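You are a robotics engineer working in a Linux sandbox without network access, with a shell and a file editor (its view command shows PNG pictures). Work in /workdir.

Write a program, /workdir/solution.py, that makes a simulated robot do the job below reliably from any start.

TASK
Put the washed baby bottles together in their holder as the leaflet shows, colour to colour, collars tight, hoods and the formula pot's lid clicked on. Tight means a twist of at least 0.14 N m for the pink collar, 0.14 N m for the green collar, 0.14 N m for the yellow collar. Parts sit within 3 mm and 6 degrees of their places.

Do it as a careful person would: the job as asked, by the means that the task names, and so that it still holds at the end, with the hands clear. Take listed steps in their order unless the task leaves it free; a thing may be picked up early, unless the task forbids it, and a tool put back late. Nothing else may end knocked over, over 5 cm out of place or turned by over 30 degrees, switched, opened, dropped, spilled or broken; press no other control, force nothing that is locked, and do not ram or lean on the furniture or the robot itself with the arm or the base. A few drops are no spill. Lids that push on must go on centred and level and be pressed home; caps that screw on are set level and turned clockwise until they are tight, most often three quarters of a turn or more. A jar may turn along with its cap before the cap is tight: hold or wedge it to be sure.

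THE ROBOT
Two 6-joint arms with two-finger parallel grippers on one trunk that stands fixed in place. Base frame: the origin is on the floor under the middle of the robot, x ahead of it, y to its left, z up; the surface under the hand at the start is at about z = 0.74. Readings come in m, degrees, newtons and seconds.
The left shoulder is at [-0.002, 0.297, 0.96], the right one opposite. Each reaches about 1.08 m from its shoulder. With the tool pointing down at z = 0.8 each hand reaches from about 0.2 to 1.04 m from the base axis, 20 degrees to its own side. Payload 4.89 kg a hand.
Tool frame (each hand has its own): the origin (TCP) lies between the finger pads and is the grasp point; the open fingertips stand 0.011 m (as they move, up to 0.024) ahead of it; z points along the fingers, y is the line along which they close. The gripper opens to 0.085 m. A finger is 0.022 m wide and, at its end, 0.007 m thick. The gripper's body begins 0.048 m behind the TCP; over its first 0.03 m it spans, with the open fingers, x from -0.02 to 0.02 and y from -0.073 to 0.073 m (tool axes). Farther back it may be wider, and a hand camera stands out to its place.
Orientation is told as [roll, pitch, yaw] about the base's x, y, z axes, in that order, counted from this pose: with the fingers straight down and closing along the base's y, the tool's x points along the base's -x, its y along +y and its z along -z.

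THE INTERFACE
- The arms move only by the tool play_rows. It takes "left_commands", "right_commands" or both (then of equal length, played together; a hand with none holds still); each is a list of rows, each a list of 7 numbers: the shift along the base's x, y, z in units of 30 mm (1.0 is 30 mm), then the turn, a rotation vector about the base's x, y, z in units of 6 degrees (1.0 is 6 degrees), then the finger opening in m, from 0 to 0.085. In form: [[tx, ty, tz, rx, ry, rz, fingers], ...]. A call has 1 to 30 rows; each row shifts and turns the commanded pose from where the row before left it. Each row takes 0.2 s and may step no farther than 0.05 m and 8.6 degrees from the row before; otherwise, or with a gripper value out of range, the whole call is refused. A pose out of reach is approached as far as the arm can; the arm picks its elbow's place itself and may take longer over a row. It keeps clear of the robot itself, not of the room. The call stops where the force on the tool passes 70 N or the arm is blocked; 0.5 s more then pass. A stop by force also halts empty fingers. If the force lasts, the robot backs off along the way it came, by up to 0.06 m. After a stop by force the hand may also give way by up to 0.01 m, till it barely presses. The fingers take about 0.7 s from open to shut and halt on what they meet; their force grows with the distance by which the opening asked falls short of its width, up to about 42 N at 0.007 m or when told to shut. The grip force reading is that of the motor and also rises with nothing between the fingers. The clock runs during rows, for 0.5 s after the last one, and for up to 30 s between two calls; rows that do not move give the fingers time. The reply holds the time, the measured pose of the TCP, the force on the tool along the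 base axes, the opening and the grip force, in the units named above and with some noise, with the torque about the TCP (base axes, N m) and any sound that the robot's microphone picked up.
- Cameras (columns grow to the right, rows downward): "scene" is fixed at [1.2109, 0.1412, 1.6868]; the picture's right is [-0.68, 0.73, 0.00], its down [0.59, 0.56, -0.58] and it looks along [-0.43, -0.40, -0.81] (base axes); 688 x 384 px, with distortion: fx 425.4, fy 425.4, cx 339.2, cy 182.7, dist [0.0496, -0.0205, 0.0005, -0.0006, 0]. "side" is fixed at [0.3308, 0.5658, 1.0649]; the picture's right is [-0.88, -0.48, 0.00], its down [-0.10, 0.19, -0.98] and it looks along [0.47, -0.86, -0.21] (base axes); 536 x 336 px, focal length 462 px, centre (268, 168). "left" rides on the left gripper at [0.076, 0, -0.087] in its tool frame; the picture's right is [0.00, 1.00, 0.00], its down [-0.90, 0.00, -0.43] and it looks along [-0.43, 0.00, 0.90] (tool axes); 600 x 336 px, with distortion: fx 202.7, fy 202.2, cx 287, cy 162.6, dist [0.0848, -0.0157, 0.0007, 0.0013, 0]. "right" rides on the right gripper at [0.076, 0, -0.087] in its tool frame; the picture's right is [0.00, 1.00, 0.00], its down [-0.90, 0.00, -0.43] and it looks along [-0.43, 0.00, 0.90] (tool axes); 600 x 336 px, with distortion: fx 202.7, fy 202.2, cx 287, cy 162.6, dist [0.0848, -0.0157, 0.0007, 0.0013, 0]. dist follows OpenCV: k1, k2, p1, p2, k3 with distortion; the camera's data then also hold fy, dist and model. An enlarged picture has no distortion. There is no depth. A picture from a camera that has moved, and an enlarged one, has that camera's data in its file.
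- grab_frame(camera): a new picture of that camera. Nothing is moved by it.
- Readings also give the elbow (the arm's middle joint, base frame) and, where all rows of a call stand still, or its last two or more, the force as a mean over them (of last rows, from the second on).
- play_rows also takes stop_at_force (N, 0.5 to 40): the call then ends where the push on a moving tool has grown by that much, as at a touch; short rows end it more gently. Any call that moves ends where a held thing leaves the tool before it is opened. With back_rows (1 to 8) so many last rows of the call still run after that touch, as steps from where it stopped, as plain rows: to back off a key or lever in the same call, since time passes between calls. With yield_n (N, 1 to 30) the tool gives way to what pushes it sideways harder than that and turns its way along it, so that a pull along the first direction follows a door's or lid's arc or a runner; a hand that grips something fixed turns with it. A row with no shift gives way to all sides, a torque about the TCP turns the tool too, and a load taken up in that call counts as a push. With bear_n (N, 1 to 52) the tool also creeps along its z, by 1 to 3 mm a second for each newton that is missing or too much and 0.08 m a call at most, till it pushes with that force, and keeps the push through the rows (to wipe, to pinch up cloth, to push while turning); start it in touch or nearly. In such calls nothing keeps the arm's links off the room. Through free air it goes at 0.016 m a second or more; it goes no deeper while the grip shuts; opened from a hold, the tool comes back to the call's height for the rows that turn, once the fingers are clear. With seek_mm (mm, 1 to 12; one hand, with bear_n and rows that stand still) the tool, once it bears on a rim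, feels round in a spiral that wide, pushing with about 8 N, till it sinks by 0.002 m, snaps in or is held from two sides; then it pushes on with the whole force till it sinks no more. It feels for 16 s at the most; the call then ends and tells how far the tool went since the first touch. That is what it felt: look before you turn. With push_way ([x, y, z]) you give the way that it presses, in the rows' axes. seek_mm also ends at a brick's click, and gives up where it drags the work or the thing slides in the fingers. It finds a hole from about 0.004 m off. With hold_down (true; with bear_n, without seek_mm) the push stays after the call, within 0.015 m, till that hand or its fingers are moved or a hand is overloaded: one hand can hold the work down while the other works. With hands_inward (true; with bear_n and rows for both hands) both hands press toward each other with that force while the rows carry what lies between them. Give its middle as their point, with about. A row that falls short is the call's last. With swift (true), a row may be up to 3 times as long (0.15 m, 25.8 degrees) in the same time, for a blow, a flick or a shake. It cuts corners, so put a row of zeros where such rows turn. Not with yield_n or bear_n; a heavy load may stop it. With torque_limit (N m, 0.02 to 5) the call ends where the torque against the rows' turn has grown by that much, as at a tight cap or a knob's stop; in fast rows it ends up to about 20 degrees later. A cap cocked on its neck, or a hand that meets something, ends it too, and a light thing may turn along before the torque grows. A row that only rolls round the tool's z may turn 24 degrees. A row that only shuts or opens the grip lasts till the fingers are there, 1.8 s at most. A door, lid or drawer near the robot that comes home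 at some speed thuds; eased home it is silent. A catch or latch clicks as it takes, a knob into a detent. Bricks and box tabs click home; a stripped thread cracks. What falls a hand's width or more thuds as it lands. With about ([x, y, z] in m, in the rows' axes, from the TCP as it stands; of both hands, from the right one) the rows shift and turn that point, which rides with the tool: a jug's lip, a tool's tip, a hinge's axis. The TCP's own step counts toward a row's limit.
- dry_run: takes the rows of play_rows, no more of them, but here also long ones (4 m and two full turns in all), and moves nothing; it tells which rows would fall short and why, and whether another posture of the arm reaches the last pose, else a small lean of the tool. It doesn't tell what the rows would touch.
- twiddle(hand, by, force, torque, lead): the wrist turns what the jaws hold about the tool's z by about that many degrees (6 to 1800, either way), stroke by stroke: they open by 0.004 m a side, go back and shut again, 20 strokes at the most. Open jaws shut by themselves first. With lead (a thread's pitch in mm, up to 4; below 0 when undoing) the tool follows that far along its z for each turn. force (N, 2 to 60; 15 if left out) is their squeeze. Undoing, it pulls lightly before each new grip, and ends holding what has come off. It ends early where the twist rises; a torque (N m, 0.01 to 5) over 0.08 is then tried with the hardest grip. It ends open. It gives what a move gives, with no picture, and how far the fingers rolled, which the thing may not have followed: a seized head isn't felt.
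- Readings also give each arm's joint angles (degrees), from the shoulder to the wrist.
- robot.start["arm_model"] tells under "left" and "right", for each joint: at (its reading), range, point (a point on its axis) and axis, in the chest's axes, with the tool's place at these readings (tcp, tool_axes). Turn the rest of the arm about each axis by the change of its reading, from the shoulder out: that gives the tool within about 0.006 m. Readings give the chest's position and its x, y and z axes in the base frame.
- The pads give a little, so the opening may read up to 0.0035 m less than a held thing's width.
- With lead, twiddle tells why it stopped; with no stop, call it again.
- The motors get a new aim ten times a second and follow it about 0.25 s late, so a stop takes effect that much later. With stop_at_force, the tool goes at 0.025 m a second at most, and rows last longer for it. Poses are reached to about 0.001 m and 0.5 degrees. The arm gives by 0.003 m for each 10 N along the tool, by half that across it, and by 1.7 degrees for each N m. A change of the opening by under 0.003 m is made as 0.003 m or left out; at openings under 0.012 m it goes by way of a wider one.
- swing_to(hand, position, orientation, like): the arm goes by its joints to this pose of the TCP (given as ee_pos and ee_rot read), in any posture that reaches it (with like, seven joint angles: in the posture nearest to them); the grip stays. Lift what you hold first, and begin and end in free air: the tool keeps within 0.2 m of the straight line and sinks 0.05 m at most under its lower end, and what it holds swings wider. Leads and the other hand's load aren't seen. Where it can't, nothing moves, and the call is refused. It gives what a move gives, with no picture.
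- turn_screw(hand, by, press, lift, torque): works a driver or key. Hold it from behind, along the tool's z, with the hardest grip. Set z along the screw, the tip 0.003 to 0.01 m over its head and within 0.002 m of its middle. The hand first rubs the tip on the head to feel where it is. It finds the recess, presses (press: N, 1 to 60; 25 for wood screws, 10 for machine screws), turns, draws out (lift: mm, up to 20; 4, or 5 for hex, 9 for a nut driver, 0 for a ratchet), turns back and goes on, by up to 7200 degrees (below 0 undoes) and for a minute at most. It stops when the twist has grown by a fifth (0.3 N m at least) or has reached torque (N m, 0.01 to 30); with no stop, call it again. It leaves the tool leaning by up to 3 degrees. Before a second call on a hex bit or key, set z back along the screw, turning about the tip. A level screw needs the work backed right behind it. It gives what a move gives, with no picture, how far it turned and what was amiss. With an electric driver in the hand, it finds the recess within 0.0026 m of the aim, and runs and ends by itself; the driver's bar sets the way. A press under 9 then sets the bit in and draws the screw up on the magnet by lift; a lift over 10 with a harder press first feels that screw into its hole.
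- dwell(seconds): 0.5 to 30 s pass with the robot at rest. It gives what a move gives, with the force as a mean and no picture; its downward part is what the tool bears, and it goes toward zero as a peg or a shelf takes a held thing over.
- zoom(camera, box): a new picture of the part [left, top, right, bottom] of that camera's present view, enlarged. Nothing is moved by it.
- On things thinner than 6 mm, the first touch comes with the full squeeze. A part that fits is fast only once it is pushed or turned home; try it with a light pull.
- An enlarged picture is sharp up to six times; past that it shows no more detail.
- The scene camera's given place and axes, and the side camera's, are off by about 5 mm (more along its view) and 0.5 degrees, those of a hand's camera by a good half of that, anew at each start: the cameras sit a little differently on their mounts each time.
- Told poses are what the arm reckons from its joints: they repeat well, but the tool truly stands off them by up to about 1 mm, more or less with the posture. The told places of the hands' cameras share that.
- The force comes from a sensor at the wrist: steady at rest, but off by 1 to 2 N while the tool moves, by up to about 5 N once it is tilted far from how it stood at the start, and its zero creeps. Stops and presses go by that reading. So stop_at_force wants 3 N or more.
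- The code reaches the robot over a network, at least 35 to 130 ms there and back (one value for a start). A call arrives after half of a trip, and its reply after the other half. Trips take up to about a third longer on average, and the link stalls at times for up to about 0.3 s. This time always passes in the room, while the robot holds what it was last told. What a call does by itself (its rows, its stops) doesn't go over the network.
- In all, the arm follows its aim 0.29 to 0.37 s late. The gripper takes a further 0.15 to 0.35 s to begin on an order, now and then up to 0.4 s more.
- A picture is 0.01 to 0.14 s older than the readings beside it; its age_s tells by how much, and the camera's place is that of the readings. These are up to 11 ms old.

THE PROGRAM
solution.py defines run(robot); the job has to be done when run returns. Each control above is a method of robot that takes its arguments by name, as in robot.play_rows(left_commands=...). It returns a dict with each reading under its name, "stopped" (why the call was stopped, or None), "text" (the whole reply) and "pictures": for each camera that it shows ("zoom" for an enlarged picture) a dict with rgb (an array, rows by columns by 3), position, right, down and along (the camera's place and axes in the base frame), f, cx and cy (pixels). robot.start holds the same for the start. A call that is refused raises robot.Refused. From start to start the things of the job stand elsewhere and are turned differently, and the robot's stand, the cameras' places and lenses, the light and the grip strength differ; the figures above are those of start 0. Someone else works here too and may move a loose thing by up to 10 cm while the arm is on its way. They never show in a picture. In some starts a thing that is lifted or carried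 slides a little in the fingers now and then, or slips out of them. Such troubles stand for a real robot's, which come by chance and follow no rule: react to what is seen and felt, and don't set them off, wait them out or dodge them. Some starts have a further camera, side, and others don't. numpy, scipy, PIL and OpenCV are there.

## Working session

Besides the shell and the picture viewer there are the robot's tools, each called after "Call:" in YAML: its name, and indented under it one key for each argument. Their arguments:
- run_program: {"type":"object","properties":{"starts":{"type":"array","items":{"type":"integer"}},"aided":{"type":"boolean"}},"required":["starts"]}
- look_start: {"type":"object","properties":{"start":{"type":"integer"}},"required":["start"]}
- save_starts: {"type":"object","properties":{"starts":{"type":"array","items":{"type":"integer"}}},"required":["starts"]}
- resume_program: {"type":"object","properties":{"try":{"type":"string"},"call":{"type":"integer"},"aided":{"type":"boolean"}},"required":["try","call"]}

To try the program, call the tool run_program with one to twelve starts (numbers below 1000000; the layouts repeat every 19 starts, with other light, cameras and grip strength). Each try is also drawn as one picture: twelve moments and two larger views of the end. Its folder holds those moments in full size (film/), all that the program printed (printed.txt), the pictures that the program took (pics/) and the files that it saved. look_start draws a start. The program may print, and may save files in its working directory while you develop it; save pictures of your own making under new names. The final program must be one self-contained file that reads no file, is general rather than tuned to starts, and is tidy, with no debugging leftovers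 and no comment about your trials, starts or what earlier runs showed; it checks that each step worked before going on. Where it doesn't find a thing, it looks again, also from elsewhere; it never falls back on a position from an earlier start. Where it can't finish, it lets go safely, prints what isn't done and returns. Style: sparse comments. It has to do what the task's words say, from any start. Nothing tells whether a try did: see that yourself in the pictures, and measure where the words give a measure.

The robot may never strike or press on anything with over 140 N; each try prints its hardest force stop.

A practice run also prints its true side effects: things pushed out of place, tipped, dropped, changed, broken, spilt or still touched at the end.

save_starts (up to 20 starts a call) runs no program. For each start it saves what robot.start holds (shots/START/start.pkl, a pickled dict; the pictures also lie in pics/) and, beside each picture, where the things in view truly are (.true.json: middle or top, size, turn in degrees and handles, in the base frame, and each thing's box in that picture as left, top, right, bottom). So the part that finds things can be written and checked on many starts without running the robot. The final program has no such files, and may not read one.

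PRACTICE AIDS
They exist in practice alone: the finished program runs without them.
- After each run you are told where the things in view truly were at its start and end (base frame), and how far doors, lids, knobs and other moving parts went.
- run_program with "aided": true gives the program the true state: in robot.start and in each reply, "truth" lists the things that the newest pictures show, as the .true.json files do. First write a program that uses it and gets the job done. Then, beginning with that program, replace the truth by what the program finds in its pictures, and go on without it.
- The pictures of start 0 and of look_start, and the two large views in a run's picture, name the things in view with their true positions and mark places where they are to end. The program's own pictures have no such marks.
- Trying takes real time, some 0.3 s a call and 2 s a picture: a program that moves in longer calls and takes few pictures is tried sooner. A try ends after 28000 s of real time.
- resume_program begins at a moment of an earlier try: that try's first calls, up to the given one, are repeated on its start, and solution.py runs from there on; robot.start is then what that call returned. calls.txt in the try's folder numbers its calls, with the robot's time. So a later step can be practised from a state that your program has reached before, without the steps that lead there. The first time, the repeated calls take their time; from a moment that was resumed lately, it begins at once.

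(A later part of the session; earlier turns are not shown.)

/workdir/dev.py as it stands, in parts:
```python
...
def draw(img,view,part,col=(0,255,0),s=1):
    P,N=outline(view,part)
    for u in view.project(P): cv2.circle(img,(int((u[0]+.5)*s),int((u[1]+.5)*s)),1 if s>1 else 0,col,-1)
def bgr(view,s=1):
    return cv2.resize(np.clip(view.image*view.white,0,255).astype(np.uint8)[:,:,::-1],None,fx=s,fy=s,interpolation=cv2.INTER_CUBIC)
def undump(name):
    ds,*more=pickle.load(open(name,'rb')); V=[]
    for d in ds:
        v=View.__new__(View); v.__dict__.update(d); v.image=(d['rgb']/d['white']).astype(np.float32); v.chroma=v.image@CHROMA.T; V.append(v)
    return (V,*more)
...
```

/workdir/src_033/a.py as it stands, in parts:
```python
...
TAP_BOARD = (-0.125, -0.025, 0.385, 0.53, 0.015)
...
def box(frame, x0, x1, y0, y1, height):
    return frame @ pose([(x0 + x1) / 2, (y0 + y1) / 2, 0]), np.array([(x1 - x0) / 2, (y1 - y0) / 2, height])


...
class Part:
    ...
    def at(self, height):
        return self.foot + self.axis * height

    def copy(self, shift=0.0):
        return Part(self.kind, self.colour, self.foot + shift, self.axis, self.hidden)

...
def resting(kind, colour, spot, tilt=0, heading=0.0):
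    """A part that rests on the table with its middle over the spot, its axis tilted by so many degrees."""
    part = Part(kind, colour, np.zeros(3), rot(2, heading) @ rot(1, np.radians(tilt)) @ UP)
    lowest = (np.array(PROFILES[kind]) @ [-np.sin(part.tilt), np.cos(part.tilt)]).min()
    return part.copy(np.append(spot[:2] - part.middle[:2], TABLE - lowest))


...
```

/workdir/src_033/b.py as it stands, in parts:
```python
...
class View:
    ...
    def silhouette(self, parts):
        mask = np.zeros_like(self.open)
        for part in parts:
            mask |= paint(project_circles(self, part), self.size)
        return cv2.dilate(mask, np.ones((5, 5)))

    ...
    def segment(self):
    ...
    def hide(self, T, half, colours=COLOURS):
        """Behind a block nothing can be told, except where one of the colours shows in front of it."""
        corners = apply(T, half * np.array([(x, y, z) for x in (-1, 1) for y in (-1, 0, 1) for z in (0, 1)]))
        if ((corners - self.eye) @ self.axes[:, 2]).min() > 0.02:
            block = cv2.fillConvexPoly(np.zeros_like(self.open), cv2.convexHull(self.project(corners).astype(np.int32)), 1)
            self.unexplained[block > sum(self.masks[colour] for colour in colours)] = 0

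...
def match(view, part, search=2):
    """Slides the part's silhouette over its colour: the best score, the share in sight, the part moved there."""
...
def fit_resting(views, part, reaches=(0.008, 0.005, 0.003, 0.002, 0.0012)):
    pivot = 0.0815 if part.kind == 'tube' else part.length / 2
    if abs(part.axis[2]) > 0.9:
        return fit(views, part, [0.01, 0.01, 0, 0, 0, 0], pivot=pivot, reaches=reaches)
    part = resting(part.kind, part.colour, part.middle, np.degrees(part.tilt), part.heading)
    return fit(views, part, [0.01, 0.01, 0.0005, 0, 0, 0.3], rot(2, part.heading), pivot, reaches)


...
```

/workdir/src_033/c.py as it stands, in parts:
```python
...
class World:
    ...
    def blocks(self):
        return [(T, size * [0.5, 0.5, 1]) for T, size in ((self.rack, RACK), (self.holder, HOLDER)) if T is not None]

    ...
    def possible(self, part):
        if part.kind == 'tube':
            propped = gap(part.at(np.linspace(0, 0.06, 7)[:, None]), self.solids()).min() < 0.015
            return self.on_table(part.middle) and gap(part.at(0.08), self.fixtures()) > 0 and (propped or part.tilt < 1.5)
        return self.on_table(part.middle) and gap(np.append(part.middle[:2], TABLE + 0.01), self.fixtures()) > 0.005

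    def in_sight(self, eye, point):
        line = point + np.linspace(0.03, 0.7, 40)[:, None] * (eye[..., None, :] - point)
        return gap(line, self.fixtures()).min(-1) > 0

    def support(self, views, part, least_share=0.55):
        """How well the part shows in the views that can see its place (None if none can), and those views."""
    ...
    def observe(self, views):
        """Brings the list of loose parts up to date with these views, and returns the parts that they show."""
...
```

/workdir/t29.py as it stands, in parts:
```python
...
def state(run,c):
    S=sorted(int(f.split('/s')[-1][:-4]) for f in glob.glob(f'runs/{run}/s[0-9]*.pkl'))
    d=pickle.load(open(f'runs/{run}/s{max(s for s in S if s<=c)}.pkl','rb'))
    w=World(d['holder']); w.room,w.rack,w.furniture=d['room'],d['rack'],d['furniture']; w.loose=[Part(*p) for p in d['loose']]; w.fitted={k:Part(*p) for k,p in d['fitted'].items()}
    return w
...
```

```bash
cd /workdir; sed -n 330,620p src/d.py; cat dbg.py mk.py
```

```text
        if share > least_share and norm(seen.foot - part.foot) < 0.004:
            top = vent_hole(views, seen) if part.kind == 'tube' else seen.at(seen.length)
            if top is not None:
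                part.move(top - UP * part.length, UP)
                if part.kind == 'tube': note('  hole', 1000 * (part.foot - seen.foot)[:2], versus(None, part))
        return share > least_share

    def insert(self, well):
        arm, kind = self.right, self.plan.part.kind
        self.travel(arm, shifted(self.plan.place, UP * (ENTRIES[kind] + 0.03)))
        view = arm.look()
        if not self.track([view]) and kind != 'tube':
            raise Trouble('the holder is not where it was')
        if kind == 'teat' and not self.confirm([view.without([arm.held.carried(arm.pose)])], self.world.fitted['tube', well]):
            raise Trouble('the vent tube is not in its bottle')
        goal = self.world.seat(kind, well)
        T = self.aim(arm, view, goal)
        arm.go([shifted(T, UP * (ENTRIES[kind] + 0.006))])
        arm.settle(shifted(T, UP * (ENTRIES[kind] + 0.006)))
        if not (self.seat_teat(T) if kind == 'teat' else self.land(kind, T)):
            arm.go([shifted(arm.pose, UP * (ENTRIES[kind] + 0.02 - arm.above(T)))], step=0.01)
            raise Trouble('the part does not go into its place')
        if kind == 'collar':
            goal.move(np.append(arm.held.carried(arm.pose).foot[:2], goal.foot[2]), UP)
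        self.world.fitted[kind, well] = goal
        self.let_go(arm)

    def finish(self, kind, well):
        """Makes fast a part that has been let go on its seat, and checks it."""
        arm, high = self.right, 0.0
        if kind == 'tube' or kind in SNAPPING and not arm.clicked():
            high = self.tap(kind, well, 5 if kind == 'tube' else 32)
        if kind == 'collar':
            self.screw(well)
            high = self.tap(kind, well, 4, 0.033)
        if high < -0.005:
            del self.world.fitted[kind, well]
            raise Trouble('the part has come off')
        if high > (0.0015 if kind in SNAPPING else 0.003) and not (kind in SNAPPING and arm.clicked()):
            raise Trouble('the part stands too high')
        if kind in CARRIERS.values():
            view = arm.look()
            self.track([view])
            if not self.confirm([view], self.world.fitted[kind, well]) and kind != 'collar':
                raise Trouble('the part did not stay in its place')
        self.done.add((kind, well))

    def land(self, kind, T):
        """Lowers the held part onto its seat, and tells whether it got there."""
        arm, (home, caught) = self.right, LANDINGS[kind]

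        def down():
            return arm.above(T) < home or arm.clicked()

        arm.play(rest=3)
        idle = arm.read('force'), arm.read('ft_torque')
        short = arm.lower(T, 0.002 if kind == 'tube' else 0.008)
        note('  lowered', short, arm.read('force') - arm.idle_force)
        if not -0.007 < short < caught:
            return False
        for step in HOPS if kind in ('collar', *SNAPPING) else ():
            if not down():
                arm.press(7, rest=6)
            if not down():
                T = self.hop(T, step, *idle)
        for width in (3, 5):
            if not down():
                arm.press(6, seek_mm=width)
                note('  seek', arm.above(T), 1000 * (arm.pose - T)[:2, 3], (arm.readings['stopped'] or '')[30:60])
        for force in (12, 18, 23) if kind in SNAPPING and down() else ():
            if not arm.clicked():
                arm.press(force, rest=5)
                note('  pressed', arm.above(T), force, arm.heard)
        return down()

    def hop(self, T, step, idle_force, idle_torque):
        """A cap that is off centre bears on the side where its neck is. Sets it down again a step that way."""
        arm = self.right
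        arm.play(rest=3)
        force = arm.read('force') - idle_force
        lever = arm.pose[:3, 3] - arm.held.carried(arm.pose).foot
        way = np.cross(UP, arm.read('ft_torque') - idle_torque + np.cross(lever, force))
        note('  hop', arm.above(T), 1000 * way[:2] / max(force[2], 1), force)
        if force[2] > 3:
            T, height = shifted(T, step * way / (norm(way) + 1e-9)), arm.above(T) + 0.005
            arm.go([shifted(arm.pose, UP * 0.005), shifted(T, UP * height)])
            arm.lower(T, 0.008)
        return T

    def seat_teat(self, T):
        """Squeezed, a teat does not go over the vent tube: the fingers slacken, let it drop, and feel for its flange."""
        arm, level = self.right, shifted(T, UP * (self.plan.place[2, 3] - T[2, 3]))
        if arm.lower(shifted(T, UP * 0.014), 0) > 0.004:
            return False
        arm.held = None
        for k, shift in enumerate(TEAT_SEARCH):
            if k:
                arm.play([shifted(arm.pose, UP * 0.003)])
            arm.grip(TEAT_LIGHT)
            if k:
                arm.play([shifted(arm.pose, UP * (0.014 - arm.above(level))), shifted(level, shift + UP * 0.014)], step=0.003)
            w = arm.read('gripper_width')
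            low = arm.lower(shifted(level if k else T, shift))
            note('  lowered', low, w)
            arm.ease()
            arm.play(opening=TEAT_FREE, rest=2)
            high = arm.lower(shifted(level, shift), 0.004)
            note('  flange', high + 0.002, k, arm.read('force') - arm.idle_force)
            if high < 0.0015:
                break
        return True

    def tap(self, kind, well, force, opening=0.0):
        """Presses on a part's top with the fingertips, and returns how much too high it stands."""
        arm, part = self.right, self.world.fitted[kind, well]
        T = self.planner.pressing(part.at(part.length), opening, self.world.stack(well))
        self.travel(arm, shifted(T, UP * 0.05), opening)
        arm.go([shifted(T, UP * 0.02)])
        for options in ({}, {'seek_mm': 3}) if arm.lower(T, 0.007) > -0.005 else ():
            arm.press(force, rest=4 + force // 5, **options)
            arm.ease()
            if arm.above(T) < 0.003 or opening:
                break
        high = arm.above(T)
        note('  tap', high, kind)
        arm.go([shifted(arm.pose, UP * 0.055)], step=0.02)
        return high

    def screw(self, well):
        """Turns the collar stroke by stroke till it is tight."""
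        collar = self.world.fitted['collar', well].copy(UP * PITCH * FREE_RUN / (2 * np.pi))
        arm, opening = self.right, bites(collar)[1].opening
        start, length = self.planner.stroke(collar, self.world.stack(well))
        self.travel(arm, backed(start, 0.055), opening)
        arm.play([start], step=0.005, stop_at_force=5)
        if arm.off(start) > 0.004:
            raise Trouble('the fingers met something')
        total, tight = 0.0, 0
        while tight < 3 and total < 2 * FREE_RUN:
            arm.settle(start)
            idle = arm.read('ft_torque')
            arm.play(opening=0.0)
            if total < FREE_RUN - 0.1:
                angle = min(length, FREE_RUN - total)
                sunk = self.run_down(collar, angle)
                collar, start = collar.copy(-UP * sunk), shifted(start, -UP * sunk)
            else:
                twists = self.tighten(collar, length, idle, 3 - tight)
                angle, tight = len(twists) * NUDGE, tight + sum(twist > TIGHT for twist in twists)
            total += angle
            arm.ease()
            arm.play(opening=opening)
            arm.go([turned(start, rot(2, -a), collar.foot) for a in np.linspace(angle, 0, int(angle / 0.13) + 2)])
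        arm.go([backed(start, 0.055)], step=0.015)
        if tight < 3:
            raise Trouble('the collar does not get tight')

    def run_down(self, collar, angle):
        """Turns the gripped collar down its thread, and returns how far it sank."""
        arm = self.right
        level = arm.pose
        arm.press(7)
        top = shifted(level, UP * arm.above(level))
        arm.press(7, [shifted(turned(top, rot(2, -a), collar.foot), -UP * PITCH * a / (2 * np.pi))
                      for a in np.linspace(0, angle, int(angle / 0.13) + 2)[1:]], rest=3)
        note('  stroke', np.degrees(angle), -arm.above(top), arm.read('ft_torque'), arm.read('gripper_width'), arm.readings['stopped'])
        return np.clip(-arm.above(top), 0, 0.0005 + PITCH * angle / (2 * np.pi))

    def tighten(self, collar, length, idle, wanted):
        """Wedges the bottle in its well by leaning it, and nudges the collar on. Returns the twists felt."""
        arm, leans = self.right, np.linspace(0, LEAN, 7)[1:]
        leaned = self.planner.leaned(pose(collar.foot), collar, LEAN)
        centre, axis = leaned[:3, 3], leaned[:3, 2]
        arm.press(15, [self.planner.leaned(arm.pose, collar, a) for a in leans], way=-axis)
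        twists = []
        while (len(twists) + 1) * NUDGE < min(length, 2.5) and sum(twist > TIGHT for twist in twists) < wanted:
            arm.press(15, [turned(arm.pose, turn(-axis * NUDGE * k / 3), centre) for k in (1, 2, 3)], 2, -axis)
            twists.append((arm.read('ft_torque') - idle + np.cross(arm.pose[:3, 3] - centre, arm.read('force'))) @ axis)
        note('  twists', np.round(twists, 2))
        arm.press(8, [self.planner.leaned(arm.pose, collar, -a) for a in leans])
        return twists

    def recover(self, well):
        """Frees the hand after a step has gone wrong, and looks the holder over."""
        arm = self.active
        if arm.held is None:
            self.lost_at = np.append(arm.pose[:2, 3], TABLE)
            arm.play(opening=min(0.085, max(arm.opening, arm.read('gripper_width') + 0.01)))
            arm.play([backed(arm.pose, 0.05)], step=0.01)
        else:
            arm.play([shifted(arm.pose, UP * 0.02)], step=0.01)
            self.plan = self.planner.putting_down(self.plan, well)
            self.set_down()
        self.review()

    def review(self):
        """Follows the holder if it has shifted, and notes what has dropped into its place or come off."""
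        world = self.world
        views = [self.look_at(world.holder[:3, 3] + UP * 0.08, 0.26, yaw) for yaw in (-20, 20)]
        if not self.track(views) and not self.track(views, spot_holder(views)[0]):
            raise Trouble('the holder is not where it was')
        for well in WELLS:
            due = first(world.seat(*step) for step in STEPS if step[1] == well and step not in world.fitted)
            if due and self.confirm(views, due, 0.4):
                world.fitted[due.kind, well] = due
            for top in reversed(world.stack(well)):
                if top.kind not in OWN_COLOURS or self.confirm(views, top):
                    break
                del world.fitted[top.kind, well]
        self.done &= set(world.fitted)
        world.observe(views)

    def attempt(self, action, well, *details):
        try:
            return action(well, *details)
        except Trouble as trouble:
            print(f'At the {well} well: {trouble}.')
            note('TROUBLE', well, details, trouble)
        for _ in range(3):
            try:
                return self.recover(well)
            except Trouble as trouble:
                print(f'While putting that right: {trouble}.')
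                note('TROUBLE in recovery', trouble)
        if self.active.held:
            raise Trouble('a part cannot be put down')

    def add(self, well, kind):
        def replan(part):
            wanted = (part.kind, part.colour) == (kind, OWN_COLOURS.get(kind, well))
            return self.planner.best([part], well) if wanted else self.planner.staging(part, well)

        self.right.heard = ''
        if (kind, well) not in self.world.fitted:
            self.take(self.approach(self.planner.best(self.find(kind, well), well), replan))
            if not self.plan.fits:
                return self.set_down()
            self.right.heard = ''
            self.insert(well)
        self.finish(kind, well)

    def bring_out(self, well):
        """Moves a part that the bottles would shut in, while the way to it is still open."""
        complete = {step: self.world.seat(*step) for step in STEPS}
        plan = first(self.planner.staging(part, well) for part in self.world.loose
                     if part.kind != 'bottle' and not self.planner.graspable(part, [], complete))
        if plan:
            self.take(self.approach(plan, lambda part: self.planner.staging(part, well)))
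            self.set_down()

    def work(self):
        for _ in range(3):
            self.attempt(self.bring_out, 'green')
        tries = Counter()
        while True:
            stuck = {well for kind, well in STEPS if tries[kind, well] >= ATTEMPTS and (kind, well) not in self.done}
            step = first(step for step in STEPS if step not in self.done and step[1] not in stuck)
            if step is None:
                return
            tries[step] += 1
            checkpoint(self)
            self.attempt(self.add, *step[::-1])

    def stand_clear(self):
        """Lets down whatever is still held, and takes the hand away from the work."""
        arm = self.active
        if arm.held:
            arm.lower(shifted(arm.pose, UP * (TABLE - arm.pose[2, 3])))
            self.let_go(arm)
        if self.planner:
            self.travel(arm, PARKED[arm.hand])


def run(robot):
    job = Job(robot)
    for stages in ((job.prepare, job.work), (job.stand_clear,)):
        try:
            for stage in stages:
                stage()
        except Trouble as trouble:
            print(f'Stopping: {trouble}.')
    left = [f'{kind} in the {well} well' for kind, well in STEPS if (kind, well) not in job.done]
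    print('Not done: ' + ', '.join(left) + '.' if left else 'The bottles and the pot are put together.')


import pickle as _pk, time as _t
_S = {'n': 0, 'truth': None, 'log': open('log.txt', 'w'), 'calls': 0, 'time': 0}
_NAMES = {'vent tube': ('tube', 'blue'), 'teat': ('teat', 'amber'), 'formula pot': ('pot', 'purple'), 'formula pot lid': ('lid', 'purple')}
for _c in ('pink', 'green', 'yellow'):
    _NAMES.update({_c + ' baby bottle': ('bottle', _c), _c + ' collar': ('collar', _c), _c + ' hood': ('hood', _c)})


def note(*a):
    def f(x):
        if isinstance(x, np.ndarray) and x.ndim:
            return '[' + ' '.join(f'{v:.3g}' if abs(v) >= 1 else f'{v:.3f}' for v in x.ravel()) + ']'
        return f'{float(x):.4g}' if isinstance(x, (float, np.floating, np.ndarray)) else str(x)
    print(f"{_S['calls']}/v{_S['n'] - 1}", *map(f, a), file=_S['log'], flush=True)


def versus(arm, part):
    T = _S['truth']
    if not T: return ''
    T = T['things'] if isinstance(T, dict) else T
    T = [t for t in T if _NAMES.get(t['name']) == (part.kind, part.colour)]
    if not T: return 'T?'
    key = 'centre' if 'centre' in T[0] else 'middle'
    t = min(T, key=lambda t: norm(np.array(t[key]) - part.middle))
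    return 'err ' + str(np.round(1000 * (part.middle - np.array(t[key])), 1).tolist()) + f" tilt {np.degrees(part.tilt):.0f}/{t.get('tilt')}"


class _Spy:
    def __init__(self, robot):
        self._r, self.start, self.Refused = robot, robot.start, robot.Refused
    def __getattr__(self, name):
        def call(**kw):
            _S['calls'] += 1
            r = getattr(self._r, name)(**kw)
            if r.get('truth'): _S['truth'] = r['truth']
            odd = [l for l in r['text'].splitlines() if l.startswith('heard') or 'reach' in l or 'other arm' in l]
            if odd or (r.get('stopped') and not kw.get('stop_at_force') and not kw.get('seek_mm')): note('   !', r.get('stopped'), *[l[:110] for l in odd])
            return r
        return call


_look = Arm.look
def _look_saved(self, *a, **k):
    v = _look(self, *a, **k)
    d = {k: x for k, x in v.__dict__.items() if k not in ('image', 'chroma')}
    d['rgb'] = np.round(v.image * v.white).astype(np.uint8)
    _pk.dump(([d], self.pose, self.held and (self.held.kind, self.held.colour, self.held.foot, self.held.axis), _S['truth']), open(f"v{_S['n']}.pkl", 'wb'))
    _S['n'] += 1
    return v
Arm.look = _look_saved
_run = run
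def run(robot):
    _run(_Spy(robot))


def checkpoint(job):
    w = job.world
    P = lambda p: (p.kind, p.colour, p.foot, p.axis)
    _pk.dump(dict(holder=w.holder, room=w.room, rack=w.rack, furniture=w.furniture, loose=[P(p) for p in w.loose],
                  fitted={k: P(p) for k, p in w.fitted.items()}, active=job.active.hand, done=job.done,
                  arms={h: (a.mount, a.white, a.opening) for h, a in job.arms.items()}), open(f"s{_S['calls']}.pkl", 'wb'))


def _restore(job):
    import base64
    d = _pk.loads(base64.b64decode(_STATE))
    w = job.world = World(d['holder'])
    w.room, w.rack, w.furniture = d['room'], d['rack'], d['furniture']
    w.loose = [Part(*p) for p in d['loose']]; w.fitted = {k: Part(*p) for k, p in d['fitted'].items()}
    job.planner = Planner(w, lambda hand: job.arms[hand].joints); job.active = job.arms[d['active']]
    for h, a in job.arms.items(): a.mount, a.white, a.opening = d['arms'][h]
    for a in job.arms.values(): a.calibrated = not np.allclose(a.mount, np.eye(4))
    job.done = d.get('done', set(w.fitted))
    _S['calls'] = _CALL
"""mk.py [run call] [extra.py]: builds the dev solution.py"""
import sys, base64, glob
s=''.join(open(f).read() for f in sorted(glob.glob('/workdir/src/[a-e].py')))+open('/workdir/dbg.py').read()
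a=sys.argv[1:]
if a and not a[0].endswith('.py'):
    s+=f"\n_STATE={base64.b64encode(open(f'{a[0]}/s{a[1]}.pkl','rb').read())!r}\n_CALL={a[1]}\nJob.prepare=_restore\n"; a=a[2:]
for f in a: s+='\n'+open(f).read()
compile(s,'s','exec'); open('/workdir/solution.py','w').write(s)
```

```bash
cd /workdir; cat t29.py t42.py t36.py dev.py ed.py; grep -n "TROUBLE\|take" runs/033_start7/log.txt | cut -c1-200 | sed -n 1,60p; ls runs/033_start7 | tr '\n' ' ' | cut -c1-1500
```

```text
from dev import *
def state(run,c):
    S=sorted(int(f.split('/s')[-1][:-4]) for f in glob.glob(f'runs/{run}/s[0-9]*.pkl'))
    d=pickle.load(open(f'runs/{run}/s{max(s for s in S if s<=c)}.pkl','rb'))
    w=World(d['holder']); w.room,w.rack,w.furniture=d['room'],d['rack'],d['furniture']; w.loose=[Part(*p) for p in d['loose']]; w.fitted={k:Part(*p) for k,p in d['fitted'].items()}
    return w
if __name__=='__main__':
    w=state(sys.argv[1],int(sys.argv[2])); print([(p.kind,p.colour,p.middle.round(3)) for p in w.loose])
    V,T,held,tr=undump(f'runs/{sys.argv[1]}/v{sys.argv[3]}.pkl')
    print([(p.kind,p.colour,p.middle.round(3),round(float(p.certainty),2)) for p in w.observe(V)])
    print([(p.kind,p.colour,w.support(V,p)[0],match(V[0],p)[:2],w.in_sight(V[0].eye,p.middle)) for p in w.loose], w.room[:2,3])
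"""replays close looks before takes: is the pose class right?"""
from t41 import *
bad=n=0; tt=[]
part=int(sys.argv[1])
for i,(run,c,k,hand,kind,col) in enumerate(cases(sys.argv[2:])):
    if i%2!=part: continue
    S=[int(f.split('/s')[-1][:-4]) for f in glob.glob(f'runs/{run}/s[0-9]*.pkl')]
    if not S or min(S)>c: continue
    w=state(run,c); V,T,held,tr=undump(f'runs/{run}/v{k}.pkl'); t0=time.time()
    F=w.observe(V); tt.append(time.time()-t0)
    if not any((p.kind,p.colour)==(kind,col) and norm(p.middle-T[:3,3])<0.16 for p in F): print(run,k,'MISSED',kind,col)
    for p in F:
        ts=[t for t in things(tr) if NAMES.get(t['name'])==(p.kind,p.colour)]
        n+=1
        if not ts and p.kind=='lid': continue
        if not ts: print(run,k,p.kind,p.colour,'no truth',round(float(p.certainty),2)); continue
        t=min(ts,key=lambda t:norm(np.array(t['centre'])-p.middle)); e=norm(np.array(t['centre'])-p.middle)
        if e>0.012 or abs(t['tilt']-np.degrees(p.tilt))>20: bad+=1; print(run,k,p.kind,p.colour,'err %.0f'%(1000*e),'tilt',round(np.degrees(p.tilt)),t['tilt'],round(float(p.certainty),2),'TARGET'*((p.kind,p.colour)==(kind,col)),flush=True)
print(bad,n,np.percentile(tt,[50,90,100]))
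from dev import *
ims=[]
for a in sys.argv[1:]:
    run,k=a.split(':'); V,T,held,tr=undump(f'runs/{run}/v{k}.pkl'); im=bgr(V[0]).copy(); cv2.putText(im,a,(5,15),0,0.5,(0,0,255),1); ims.append(im)
while len(ims)%2: ims.append(0*ims[0])
cv2.imwrite('v/a.png',np.vstack([np.hstack(ims[i:i+2]) for i in range(0,len(ims),2)]))
import glob, pickle, time, sys, json
src=''.join(open(f).read() for f in sorted(glob.glob('/workdir/src/[a-e].py')))
exec(compile(src,'sol','exec'))
import cam
from tile import tile
from truth import truth
np.set_printoptions(precision=4,suppress=True,linewidth=170)
def start(i): return pickle.load(open(f'/workdir/shots/{i}/start.pkl','rb'))
def draw(img,view,part,col=(0,255,0),s=1):
    P,N=outline(view,part)
    for u in view.project(P): cv2.circle(img,(int((u[0]+.5)*s),int((u[1]+.5)*s)),1 if s>1 else 0,col,-1)
def bgr(view,s=1):
    return cv2.resize(np.clip(view.image*view.white,0,255).astype(np.uint8)[:,:,::-1],None,fx=s,fy=s,interpolation=cv2.INTER_CUBIC)
def undump(name):
    ds,*more=pickle.load(open(name,'rb')); V=[]
    for d in ds:
        v=View.__new__(View); v.__dict__.update(d); v.image=(d['rgb']/d['white']).astype(np.float32); v.chroma=v.image@CHROMA.T; V.append(v)
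    return (V,*more)
NAMES={'vent tube':('tube','blue'),'teat':('teat','amber'),'formula pot':('pot','purple'),'formula pot lid':('lid','purple')}
for c in ('pink','green','yellow'): NAMES.update({c+' baby bottle':('bottle',c),c+' collar':('collar',c),c+' hood':('hood',c)})
def sub(f,a,b):
    f='/workdir/src/'+f+'.py'; s=open(f).read(); assert s.count(a)==1,(f,a,s.count(a)); open(f,'w').write(s.replace(a,b))
def span(f,a,b,new):
    f='/workdir/src/'+f+'.py'; s=open(f).read(); assert s.count(a)==1,(f,a,s.count(a)); i=s.index(a); j=s.index(b,i) if b else len(s); open(f,'w').write(s[:i]+new+s[j:])
3:24/v10 take right hood green [1 -0.060 0.763] 0.9007 err [1.5, 0.7, 0.0] tilt 0/0 open 0.068 slant 25 False 
7:41/v13 take right bottle pink [0.638 -0.482 0.795] 0.8873 err [1.9, -0.4, 0.0] tilt 0/0 open 0.07 slant 20 False 
10:48/v13 TROUBLE pink ('bottle',) the part slipped out of the fingers
12:61/v18 take right bottle pink [0.639 -0.471 0.795] 0.8415 err [1.2, 0.3, -0.0] tilt 0/0 open 0.07 slant -20 False 
16:76/v20 take right bottle pink [0.700 -0.159 0.795] 0.8446 err [1.1, -0.2, -0.0] tilt 0/0 open 0.07 slant 5 True 
22:96/v22 take right bottle green [0.882 0.162 0.795] 0.8371 err [0.2, 0.3, -0.0] tilt 0/0 open 0.07 slant 25 False 
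26:110/v24 take right bottle green [0.700 -0.161 0.795] 0.7337 err [1.5, 0.2, -0.0] tilt 0/0 open 0.07 slant 0 True 
31:126/v26 take right bottle yellow [0.796 -0.082 0.795] 0.7175 err [1.0, 0.4, -0.0] tilt 0/0 open 0.07 slant 0 True 
36:146/v28 take right tube blue [0.825 0.079 0.751] 0.8648 err [0.9, 0.4, 0.2] tilt 80/80 open 0.054 slant 40 True 
45:172/v31 take right tube blue [0.925 0.064 0.751] 0.8828 err [0.4, -0.7, -0.5] tilt 80/80 open 0.054 slant -105 False 
49:187/v33 take right tube blue [0.702 -0.160 0.751] 0.8166 err [1.5, -0.1, -0.1] tilt 80/81 open 0.054 slant 45 True 
59:224/v40 take left tube blue [1.08 0.077 0.751] 0.8522 err [0.2, 0.9, 0.5] tilt 81/80 open 0.018 slant 0 False 0.3491
63:244/v43 take right tube blue [0.702 -0.155 0.751] 0.862 err [1.6, 0.2, 0.1] tilt 80/81 open 0.054 slant -55 True 
72:271/v46 take right teat amber [0.629 -0.040 0.759] 0.9327 err [0.8, 0.0, -0.0] tilt 0/0 open 0.053 slant -10 True 
81:291/v49 take right teat amber [0.697 -0.024 0.759] 0.9281 err [0.4, -0.7, -0.0] tilt 0/0 open 0.053 slant -5 True 
84:298/v49 TROUBLE green ('teat',) the part slipped out of the fingers
91:307/v52 take right teat amber [0.936 -0.357 0.759] 0.9136 err [0.5, 0.4, -0.0] tilt 0/0 open 0.053 slant -5 True 
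100:329/v55 TROUBLE yellow ('teat',) the part is not where it was
106:337/v58 TROUBLE yellow ('teat',) the part is not where it was
112:345/v61 TROUBLE yellow ('teat',) the part is not where it was
118:353/v64 TROUBLE yellow ('teat',) the part is not where it was
124:361/v67 TROUBLE yellow ('teat',) the part is not where it was
130:369/v70 TROUBLE yellow ('teat',) the part is not where it was
136:377/v73 TROUBLE yellow ('teat',) the part is not where it was
142:385/v76 TROUBLE yellow ('teat',) the part is not where it was
148:393/v79 TROUBLE yellow ('teat',) the part is not where it was
154:402/v82 take right collar pink [0.632 0.123 0.750] 0.8228 err [0.7, 0.7, 0.0] tilt 0/0 open 0.068 slant 10 True 
156:407/v82 TROUBLE pink ('collar',) the fingers did not close on the part
162:415/v85 TROUBLE pink ('collar',) the part is not where it was
168:424/v88 take right collar pink [0.641 0.045 0.750] 0.86 err [0.1, 0.6, 0.0] tilt 0/0 open 0.068 slant 10 True 
192:629/v91 take right collar green [0.854 -0.388 0.750] 0.8966 err [0.6, 1.1, -0.0] tilt 0/0 open 0.068 slant -5 True 
207:789/v94 take right hood pink [1.01 -0.208 0.763] 0.9354 err [0.8, -0.0, 0.0] tilt 0/0 open 0.068 slant 15 True 
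217:814/v96 take right hood green [0.581 -0.160 0.763] 0.8635 err [0.7, 1.1, 0.0] tilt 0/0 open 0.068 slant 5 True 
225:833/v98 take right pot purple [0.673 -0.297 0.771] 0.8258 err [0.8, 0.2, -0.0] tilt 0/0 open 0.07 slant 0 True 
230:852/v100 take right lid purple [1.1 -0.443 0.747] 0.9346 T? open 0.074 slant 40 False 
234:867/v102 take right lid purple [0.581 -0.160 0.747] 0.9506 T? open 0.074 slant 0 True 
calls.txt film film.png log.txt pics printed.txt s107.pkl s123.pkl s142.pkl s169.pkl s183.pkl s210.pkl s236.pkl s268.pkl s288.pkl s304.pkl s327.pkl s335.pkl s343.pkl s351.pkl s359.pkl s36.pkl s367.pkl s375.pkl s383.pkl s391.pkl s399.pkl s413.pkl s421.pkl s54.pkl s626.pkl s73.pkl s786.pkl s811.pkl s830.pkl s849.pkl s864.pkl s93.pkl solution.py v0.pkl v1.pkl v10.pkl v100.pkl v101.pkl v102.pkl v103.pkl v11.pkl v12.pkl v13.pkl v14.pkl v15.pkl v16.pkl v17.pkl v18.pkl v19.pkl v2.pkl v20.pkl v21.pkl v22.pkl v23.pkl v24.pkl v25.pkl v26.pkl v27.pkl v28.pkl v29.pkl v3.pkl v30.pkl v31.pkl v32.pkl v33.pkl v34.pkl v35.pkl v36.pkl v37.pkl v38.pkl v39.pkl v4.pkl v40.pkl v41.pkl v42.pkl v43.pkl v44.pkl v45.pkl v46.pkl v47.pkl v48.pkl v49.pkl v5.pkl v50.pkl v51.pkl v52.pkl v53.pkl v54.pkl v55.pkl v56.pkl v57.pkl v58.pkl v59.pkl v6.pkl v60.pkl v61.pkl v62.pkl v63.pkl v64.pkl v65.pkl v66.pkl v67.pkl v68.pkl v69.pkl v7.pkl v70.pkl v71.pkl v72.pkl v73.pkl v74.pkl v75.pkl v76.pkl v77.pkl v78.pkl v79.pkl v8.pkl v80.pkl v81.pkl v82.pkl v83.pkl v84.pkl v85.pkl v86.pkl v87.pkl v88.pkl v89.pkl v9.pkl v90.pkl v91.pkl v92.pkl v93.pkl v94.pkl v95.pkl v96.pkl v97.pkl v98.pkl v99.pkl 
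```

```bash
cd /workdir; cat > t52.py <<'E'
from t29 import *
run=sys.argv[1]; w=state(run,int(sys.argv[2])); print([(p.kind,p.colour,p.middle.round(3)) for p in w.loose if p.colour in('yellow','amber')])
V=[undump(f'runs/{run}/v{k}.pkl')[0][0] for k in sys.argv[3:]]
F=w.observe(V)
print('found',[(p.kind,p.colour,p.middle.round(3),round(np.degrees(p.tilt)),round(float(p.certainty),2)) for p in F if p.colour in('yellow','amber')])
print('loose',[(p.kind,p.colour,p.middle.round(3)) for p in w.loose if p.colour in('yellow','amber')])
E
python t52.py 033_start7 304 50 51;  python t52.py 033_start7 327 55; python t52.py 033_start7 335 56 57; sed -n 81,106p runs/033_start7/log.txt | cut -c1-200; python t36.py 033_start7:50 033_start7:51 033_start7:55 033_start7:56
```

```text
[('collar', 'yellow', array([ 0.763, -0.492,  0.75 ])), ('teat', 'amber', array([ 0.937, -0.358,  0.759])), ('teat', 'amber', array([0.718, 0.165, 0.75 ]))]
found [('collar', 'yellow', array([ 0.763, -0.492,  0.75 ]), 0, 0.94), ('teat', 'amber', array([ 0.937, -0.358,  0.759]), 0, 0.88), ('teat', 'amber', array([0.718, 0.165, 0.75 ]), 110, 0.75)]
loose [('collar', 'yellow', array([ 0.763, -0.492,  0.75 ])), ('teat', 'amber', array([ 0.937, -0.358,  0.759])), ('teat', 'amber', array([0.718, 0.165, 0.75 ]))]
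[('collar', 'yellow', array([ 0.764, -0.49 ,  0.75 ])), ('teat', 'amber', array([0.718, 0.165, 0.75 ]))]
found [('hood', 'yellow', array([0.714, 0.181, 0.763]), 0, 0.79)]
loose [('hood', 'yellow', array([0.714, 0.181, 0.763])), ('collar', 'yellow', array([ 0.764, -0.49 ,  0.75 ]))]
[('collar', 'yellow', array([ 0.763, -0.492,  0.75 ])), ('teat', 'amber', array([0.717, 0.165, 0.75 ]))]
found [('collar', 'yellow', array([ 0.763, -0.492,  0.75 ]), 0, 0.97), ('teat', 'amber', array([0.717, 0.165, 0.75 ]), 110, 0.75)]
loose [('collar', 'yellow', array([ 0.763, -0.492,  0.75 ])), ('teat', 'amber', array([0.717, 0.165, 0.75 ]))]
291/v49 take right teat amber [0.697 -0.024 0.759] 0.9281 err [0.4, -0.7, -0.0] tilt 0/0 open 0.053 slant -5 True 
296/v49   width 0.0224 6.1
298/v49    ! stopped in row 9 (right hand): the held thing left the tool; the commanded pose is now the measured one heard: thud
298/v49 TROUBLE green ('teat',) the part slipped out of the fingers
304/v51   track 0.9399 [0.266 -0.414]
304/v51   confirm teat 0.77 [0.619 1.24] err [1.7, 0.2, 0.0] tilt 0/0
304/v51   confirm tube 0.9381 [-0.435 -0.224] err [0.7, 0.1, 0.5] tilt 0/0
304/v51   hole [0.682 0.184] err [1.3, 0.3, 0.5] tilt 0/0
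304/v51   confirm tube 0.5158 [-0.271 1.32] err [0.7, 1.1, 0.5] tilt 0/0
304/v51   hole [0.572 -0.726] err [1.3, 0.4, 0.5] tilt 0/0
307/v52 take right teat amber [0.936 -0.357 0.759] 0.9136 err [0.5, 0.4, -0.0] tilt 0/0 open 0.053 slant -5 True 
312/v52   width 0.0219 6.7
315/v53   track 0.9933 [0.260 -0.196]
315/v53   confirm tube 0.9615 [0.001 -0.648] err [1.7, -0.5, 0.5] tilt 0/0
315/v53   in hand 0.6591 0.8658 [0.094 0.562 0.058] prior err [0.2, -0.0, -1.9] tilt 0/2 fit err [0.3, 0.5, -1.8] tilt 1/2
322/v53   lowered 0.007299 0.0224
324/v53   flange -0.001276 0 [-0.400 0.500 0.400]
327/v54   track 0.9968 [-0.253 0.388]
327/v54   confirm teat 0.9596 [-1.03 0.621] err [0.4, 0.1, 0.0] tilt 0/0
329/v55 TROUBLE yellow ('teat',) the part is not where it was
335/v57   track 0.9475 [-0.147 -0.320]
335/v57   confirm teat 0.8131 [-0.045 -0.012] err [1.5, 0.1, -0.0] tilt 0/0
335/v57   confirm teat 0.9317 [0.967 0.168] err [1.1, -0.0, 0.0] tilt 0/0
335/v57   confirm tube 0.5567 [-0.458 1.04] err [0.7, 1.3, 0.5] tilt 0/0
335/v57   hole [0.435 -1.12] err [1.1, 0.2, 0.5] tilt 0/0
337/v58 TROUBLE yellow ('teat',) the part is not where it was
```

View /workdir/v/a.png

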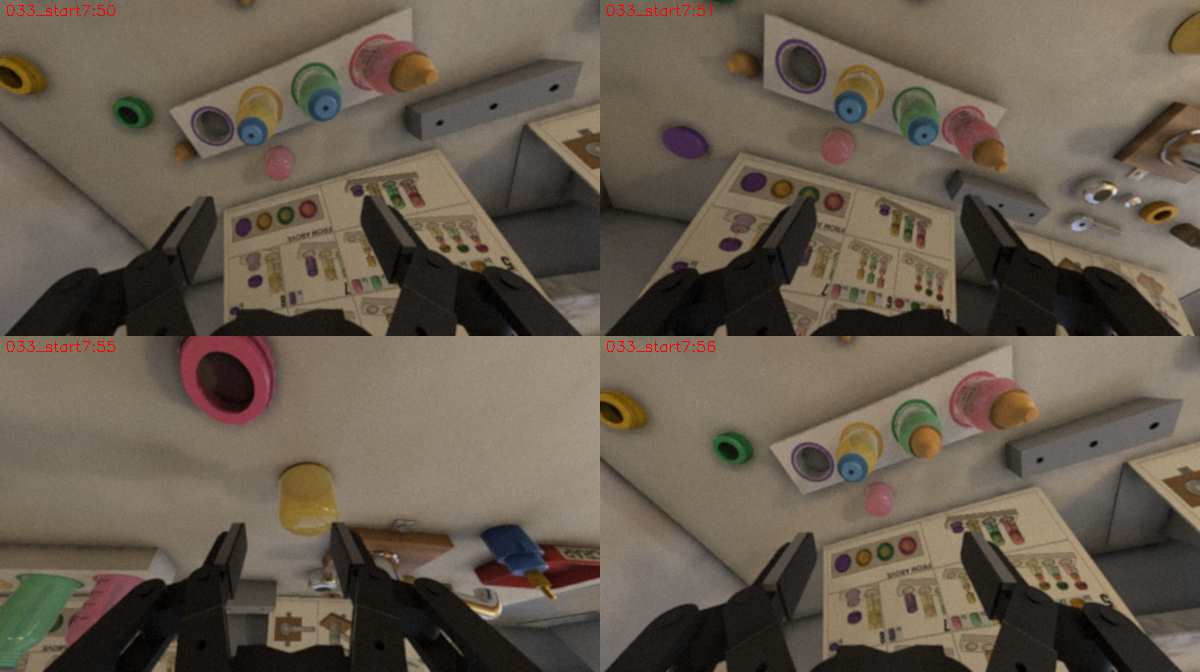

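```bash
cd /workdir; grep -n "TROUBLE\|take.*hood yellow" runs/033_start32/log.txt runs/033_start33/log.txt | cut -c1-200; cat t41.py
```

```text
runs/033_start32/log.txt:120:477/v48 TROUBLE pink ('hood',) the part is not where it was
runs/033_start32/log.txt:150:572/v57 TROUBLE yellow ('hood',) the part is not where it was
runs/033_start32/log.txt:152:584/v62 TROUBLE yellow ('hood',) the part is not where it was
runs/033_start32/log.txt:154:596/v67 TROUBLE yellow ('hood',) the part is not where it was
runs/033_start32/log.txt:156:609/v72 take right hood yellow [0.656 0.213 0.763] 0.7514 err [0.3, -1.5, 0.0] tilt 0/0 open 0.068 slant 0 True 
runs/033_start33/log.txt:72:225/v33 TROUBLE yellow ('teat',) the part is not where it was
runs/033_start33/log.txt:146:531/v54 take right hood yellow [0.597 0.044 0.763] 0.8435 err [0.7, -1.9, -0.0] tilt 0/0 open 0.068 slant 0 True 
"""replays close looks before takes: pose errors against truth"""
from t29 import *
import re
def things(tr): return tr['things'] if isinstance(tr,dict) else tr
def cases(runs):
    for f in sorted(sum((glob.glob(f'runs/{r}*/log.txt') for r in runs),[])):
        for l in open(f):
            w=l.split()
            if w[1]=='take': c,v=w[0].split('/v'); yield f.split('/')[1],int(c),int(v),w[2],w[3],w[4]
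if __name__=='__main__':
  E=[]
  for run,c,k,hand,kind,col in cases(['029','030']):
    if kind!='tube' or hand!='right': continue
    w=state(run,c) if glob.glob(f'runs/{run}/s[0-9]*.pkl') and min(int(f.split('/s')[-1][:-4]) for f in glob.glob(f'runs/{run}/s[0-9]*.pkl'))<=c else None
    if w is None: continue
    V,T,held,tr=undump(f'runs/{run}/v{k}.pkl'); v=V[0]
    f=[p for p in w.observe(V) if p.kind=='tube']
    if not f: continue
    p=min(f,key=lambda p:norm(p.middle-T[:3,3]))
    t=min([np.array(t['centre']) for t in things(tr) if t['name']=='vent tube'],key=lambda t:norm(t-p.middle))
    if abs(p.axis[2])>0.5: continue
    p0=resting('tube','blue',p.middle,80.5,p.heading); p1=fit_resting(V,p0)[0]; R=rot(2,p1.heading)
    ps=[p,p1]+[fit(V,p1,[0.01,0.01,s,0,0,0.3],R,0.0815,(0.003,0.002,0.0012))[0] for s in (0.0002,0.0005,0.002)]
    e=[1000*(q.middle-t) for q in ps]; E.append([norm(x) for x in e]); ray=(p.middle-v.eye)/norm(p.middle-v.eye)
    print(run[4:],k,round(np.degrees(np.arccos(-ray[2]))),*[x.round(1) for x in e[1::2]],e[-1].round(1))
  print(np.mean(E,0),np.percentile(E,90,axis=0),np.max(E,0))
```

```bash
cd /workdir; ls runs/033_start32/s*.pkl | tr '\n' ' '; sed -n 146,157p runs/033_start32/log.txt | cut -c1-160; python t36.py 033_start32:57 033_start32:60 033_start32:62 033_start32:67 033_start32:71 033_start32:72;  python t52.py 033_start32 570 57;  python t52.py 033_start32 583 60 61; python t52.py 033_start32 583 62
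```

```text
runs/033_start32/s102.pkl runs/033_start32/s120.pkl runs/033_start32/s146.pkl runs/033_start32/s171.pkl runs/033_start32/s194.pkl runs/033_start32/s21.pkl runs/033_start32/s217.pkl runs/033_start32/s230.pkl runs/033_start32/s252.pkl runs/033_start32/s335.pkl runs/033_start32/s407.pkl runs/033_start32/s41.pkl runs/033_start32/s475.pkl runs/033_start32/s484.pkl runs/033_start32/s509.pkl runs/033_start32/s568.pkl runs/033_start32/s578.pkl runs/033_start32/s590.pkl runs/033_start32/s60.pkl runs/033_start32/s602.pkl runs/033_start32/s630.pkl runs/033_start32/s645.pkl runs/033_start32/s668.pkl runs/033_start32/s683.pkl runs/033_start32/s79.pkl 563/v55   pressed 0.001521 18 
564/v55    ! None heard: snap
564/v55   pressed 0.0008212 23 heard: snap
567/v55   short of aim [-0.788 -1.06 -6.2]
572/v57 TROUBLE yellow ('hood',) the part is not where it was
578/v59   track 0.9983 [-0.268 0.038]
584/v62 TROUBLE yellow ('hood',) the part is not where it was
590/v64   track 0.9983 [0.021 0.047]
596/v67 TROUBLE yellow ('hood',) the part is not where it was
602/v69   track 0.9983 [-0.135 -0.128]
609/v72 take right hood yellow [0.656 0.213 0.763] 0.7514 err [0.3, -1.5, 0.0] tilt 0/0 open 0.068 slant 0 True 
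614/v72   width 0.0476 43.6
[('hood', 'yellow', array([0.657, 0.207, 0.763]))]
found [('hood', 'yellow', array([0.655, 0.209, 0.763]), 90, 0.56)]
loose [('hood', 'yellow', array([0.655, 0.209, 0.763]))]
[]
found [('hood', 'yellow', array([0.657, 0.214, 0.763]), 0, 0.72)]
loose [('hood', 'yellow', array([0.657, 0.214, 0.763]))]
[]
found []
loose []
```

View /workdir/v/a.png

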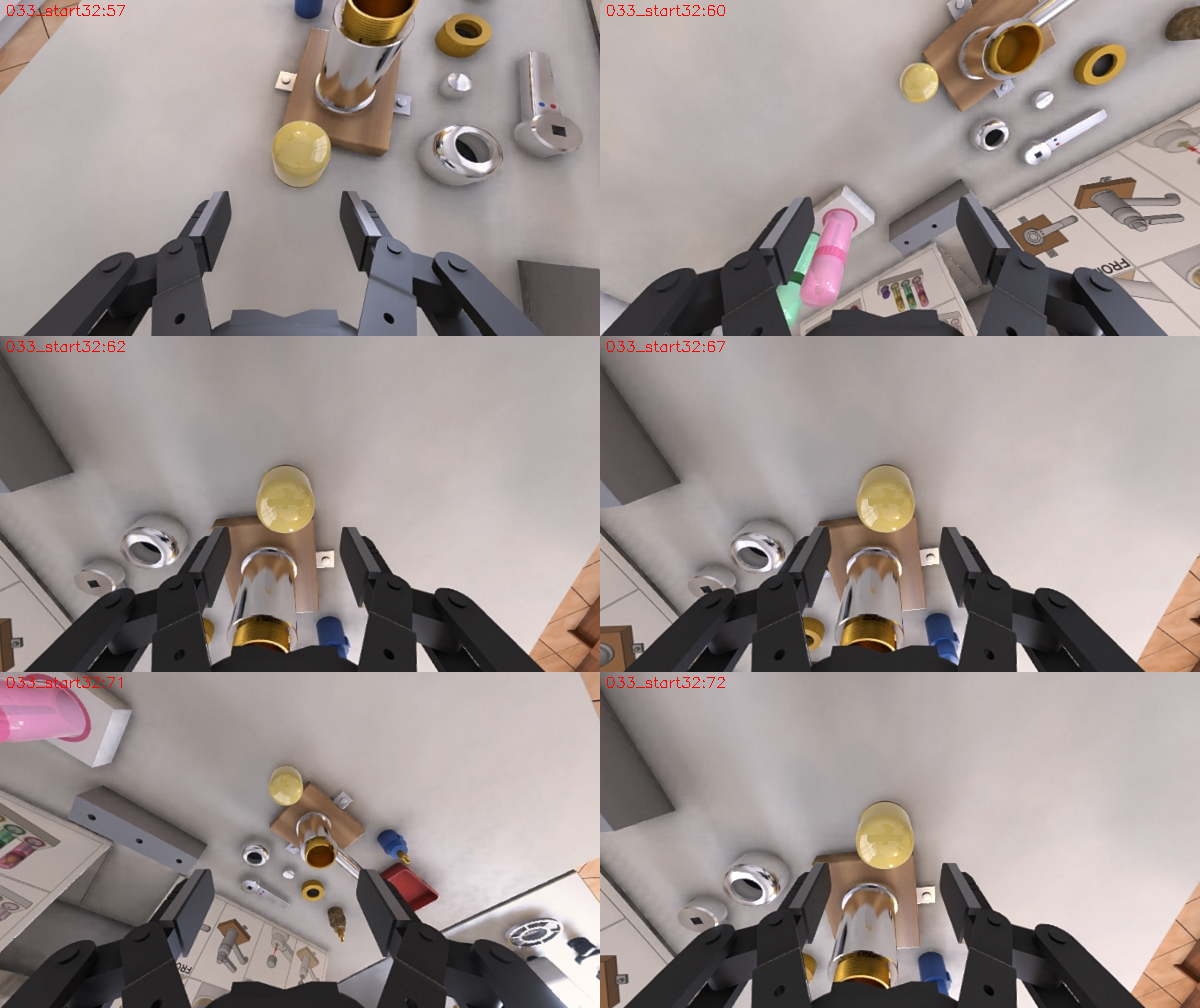

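```bash
cd /workdir; cat > t53.py <<'E'
from t29 import *
run=sys.argv[1]; ims=[]
for k in sys.argv[3:]:
    w=state(run,int(sys.argv[2])); V,T,held,tr=undump(f'runs/{run}/v{k}.pkl'); v=V[0]
    w.loose=[resting('hood','yellow',np.array([0.657,0.214,0]))]; p=w.loose[0]
    v.segment()
    for b in w.blocks(): v.hide(*b)
    v.hide(*box(w.room,*TAP_BOARD),('pink','green','blue','purple'))
    im=bgr(v).copy(); im[v.unexplained==0]//=2; im[(v.masks['yellow']>0)]=(im[(v.masks['yellow']>0)]*0.5+np.array([127,0,0])).astype(np.uint8); draw(im,v,p)
    print(k,match(v,p)[:2],w.support(V,p)[0],w.possible(p),w.in_sight(v.eye,p.at(0.8*p.length)),fit_resting(V,p)[1], np.median(v.saturation[(v.silhouette([p])*v.masks['yellow'])>0]))
    print([(q.kind,q.middle.round(3),q.tilt,q.certainty) for q in w.observe(V)])
    ims.append(im)
cv2.imwrite('v/a.png',np.vstack([np.hstack(ims[i:i+2]) for i in range(0,len(ims),2)]))
E
python t53.py 033_start32 583 57 62 67 72
```

```text
57 (np.float32(0.7037037), 0.58423912525177) 0.7037037014961243 True True 0.6375838926174496 0.36526328
[('hood', array([0.656, 0.213, 0.763]), np.float64(7.104338864529982e-10), np.float64(0.7037037014961243))]
62 (np.float32(0.8121547), 0.49180328845977783) None True True 0.6375838926174496 0.3727049
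[]
67 (np.float32(0.7604234), 0.4903581142425537) None True True 0.6241610738255033 0.37198827
[]
72 (np.float32(0.74731183), 0.5) None True True 0.6644295302013423 0.37265095
[('hood', array([0.656, 0.214, 0.763]), np.float64(7.500225038496615e-10), np.float64(0.7473118305206299))]
```

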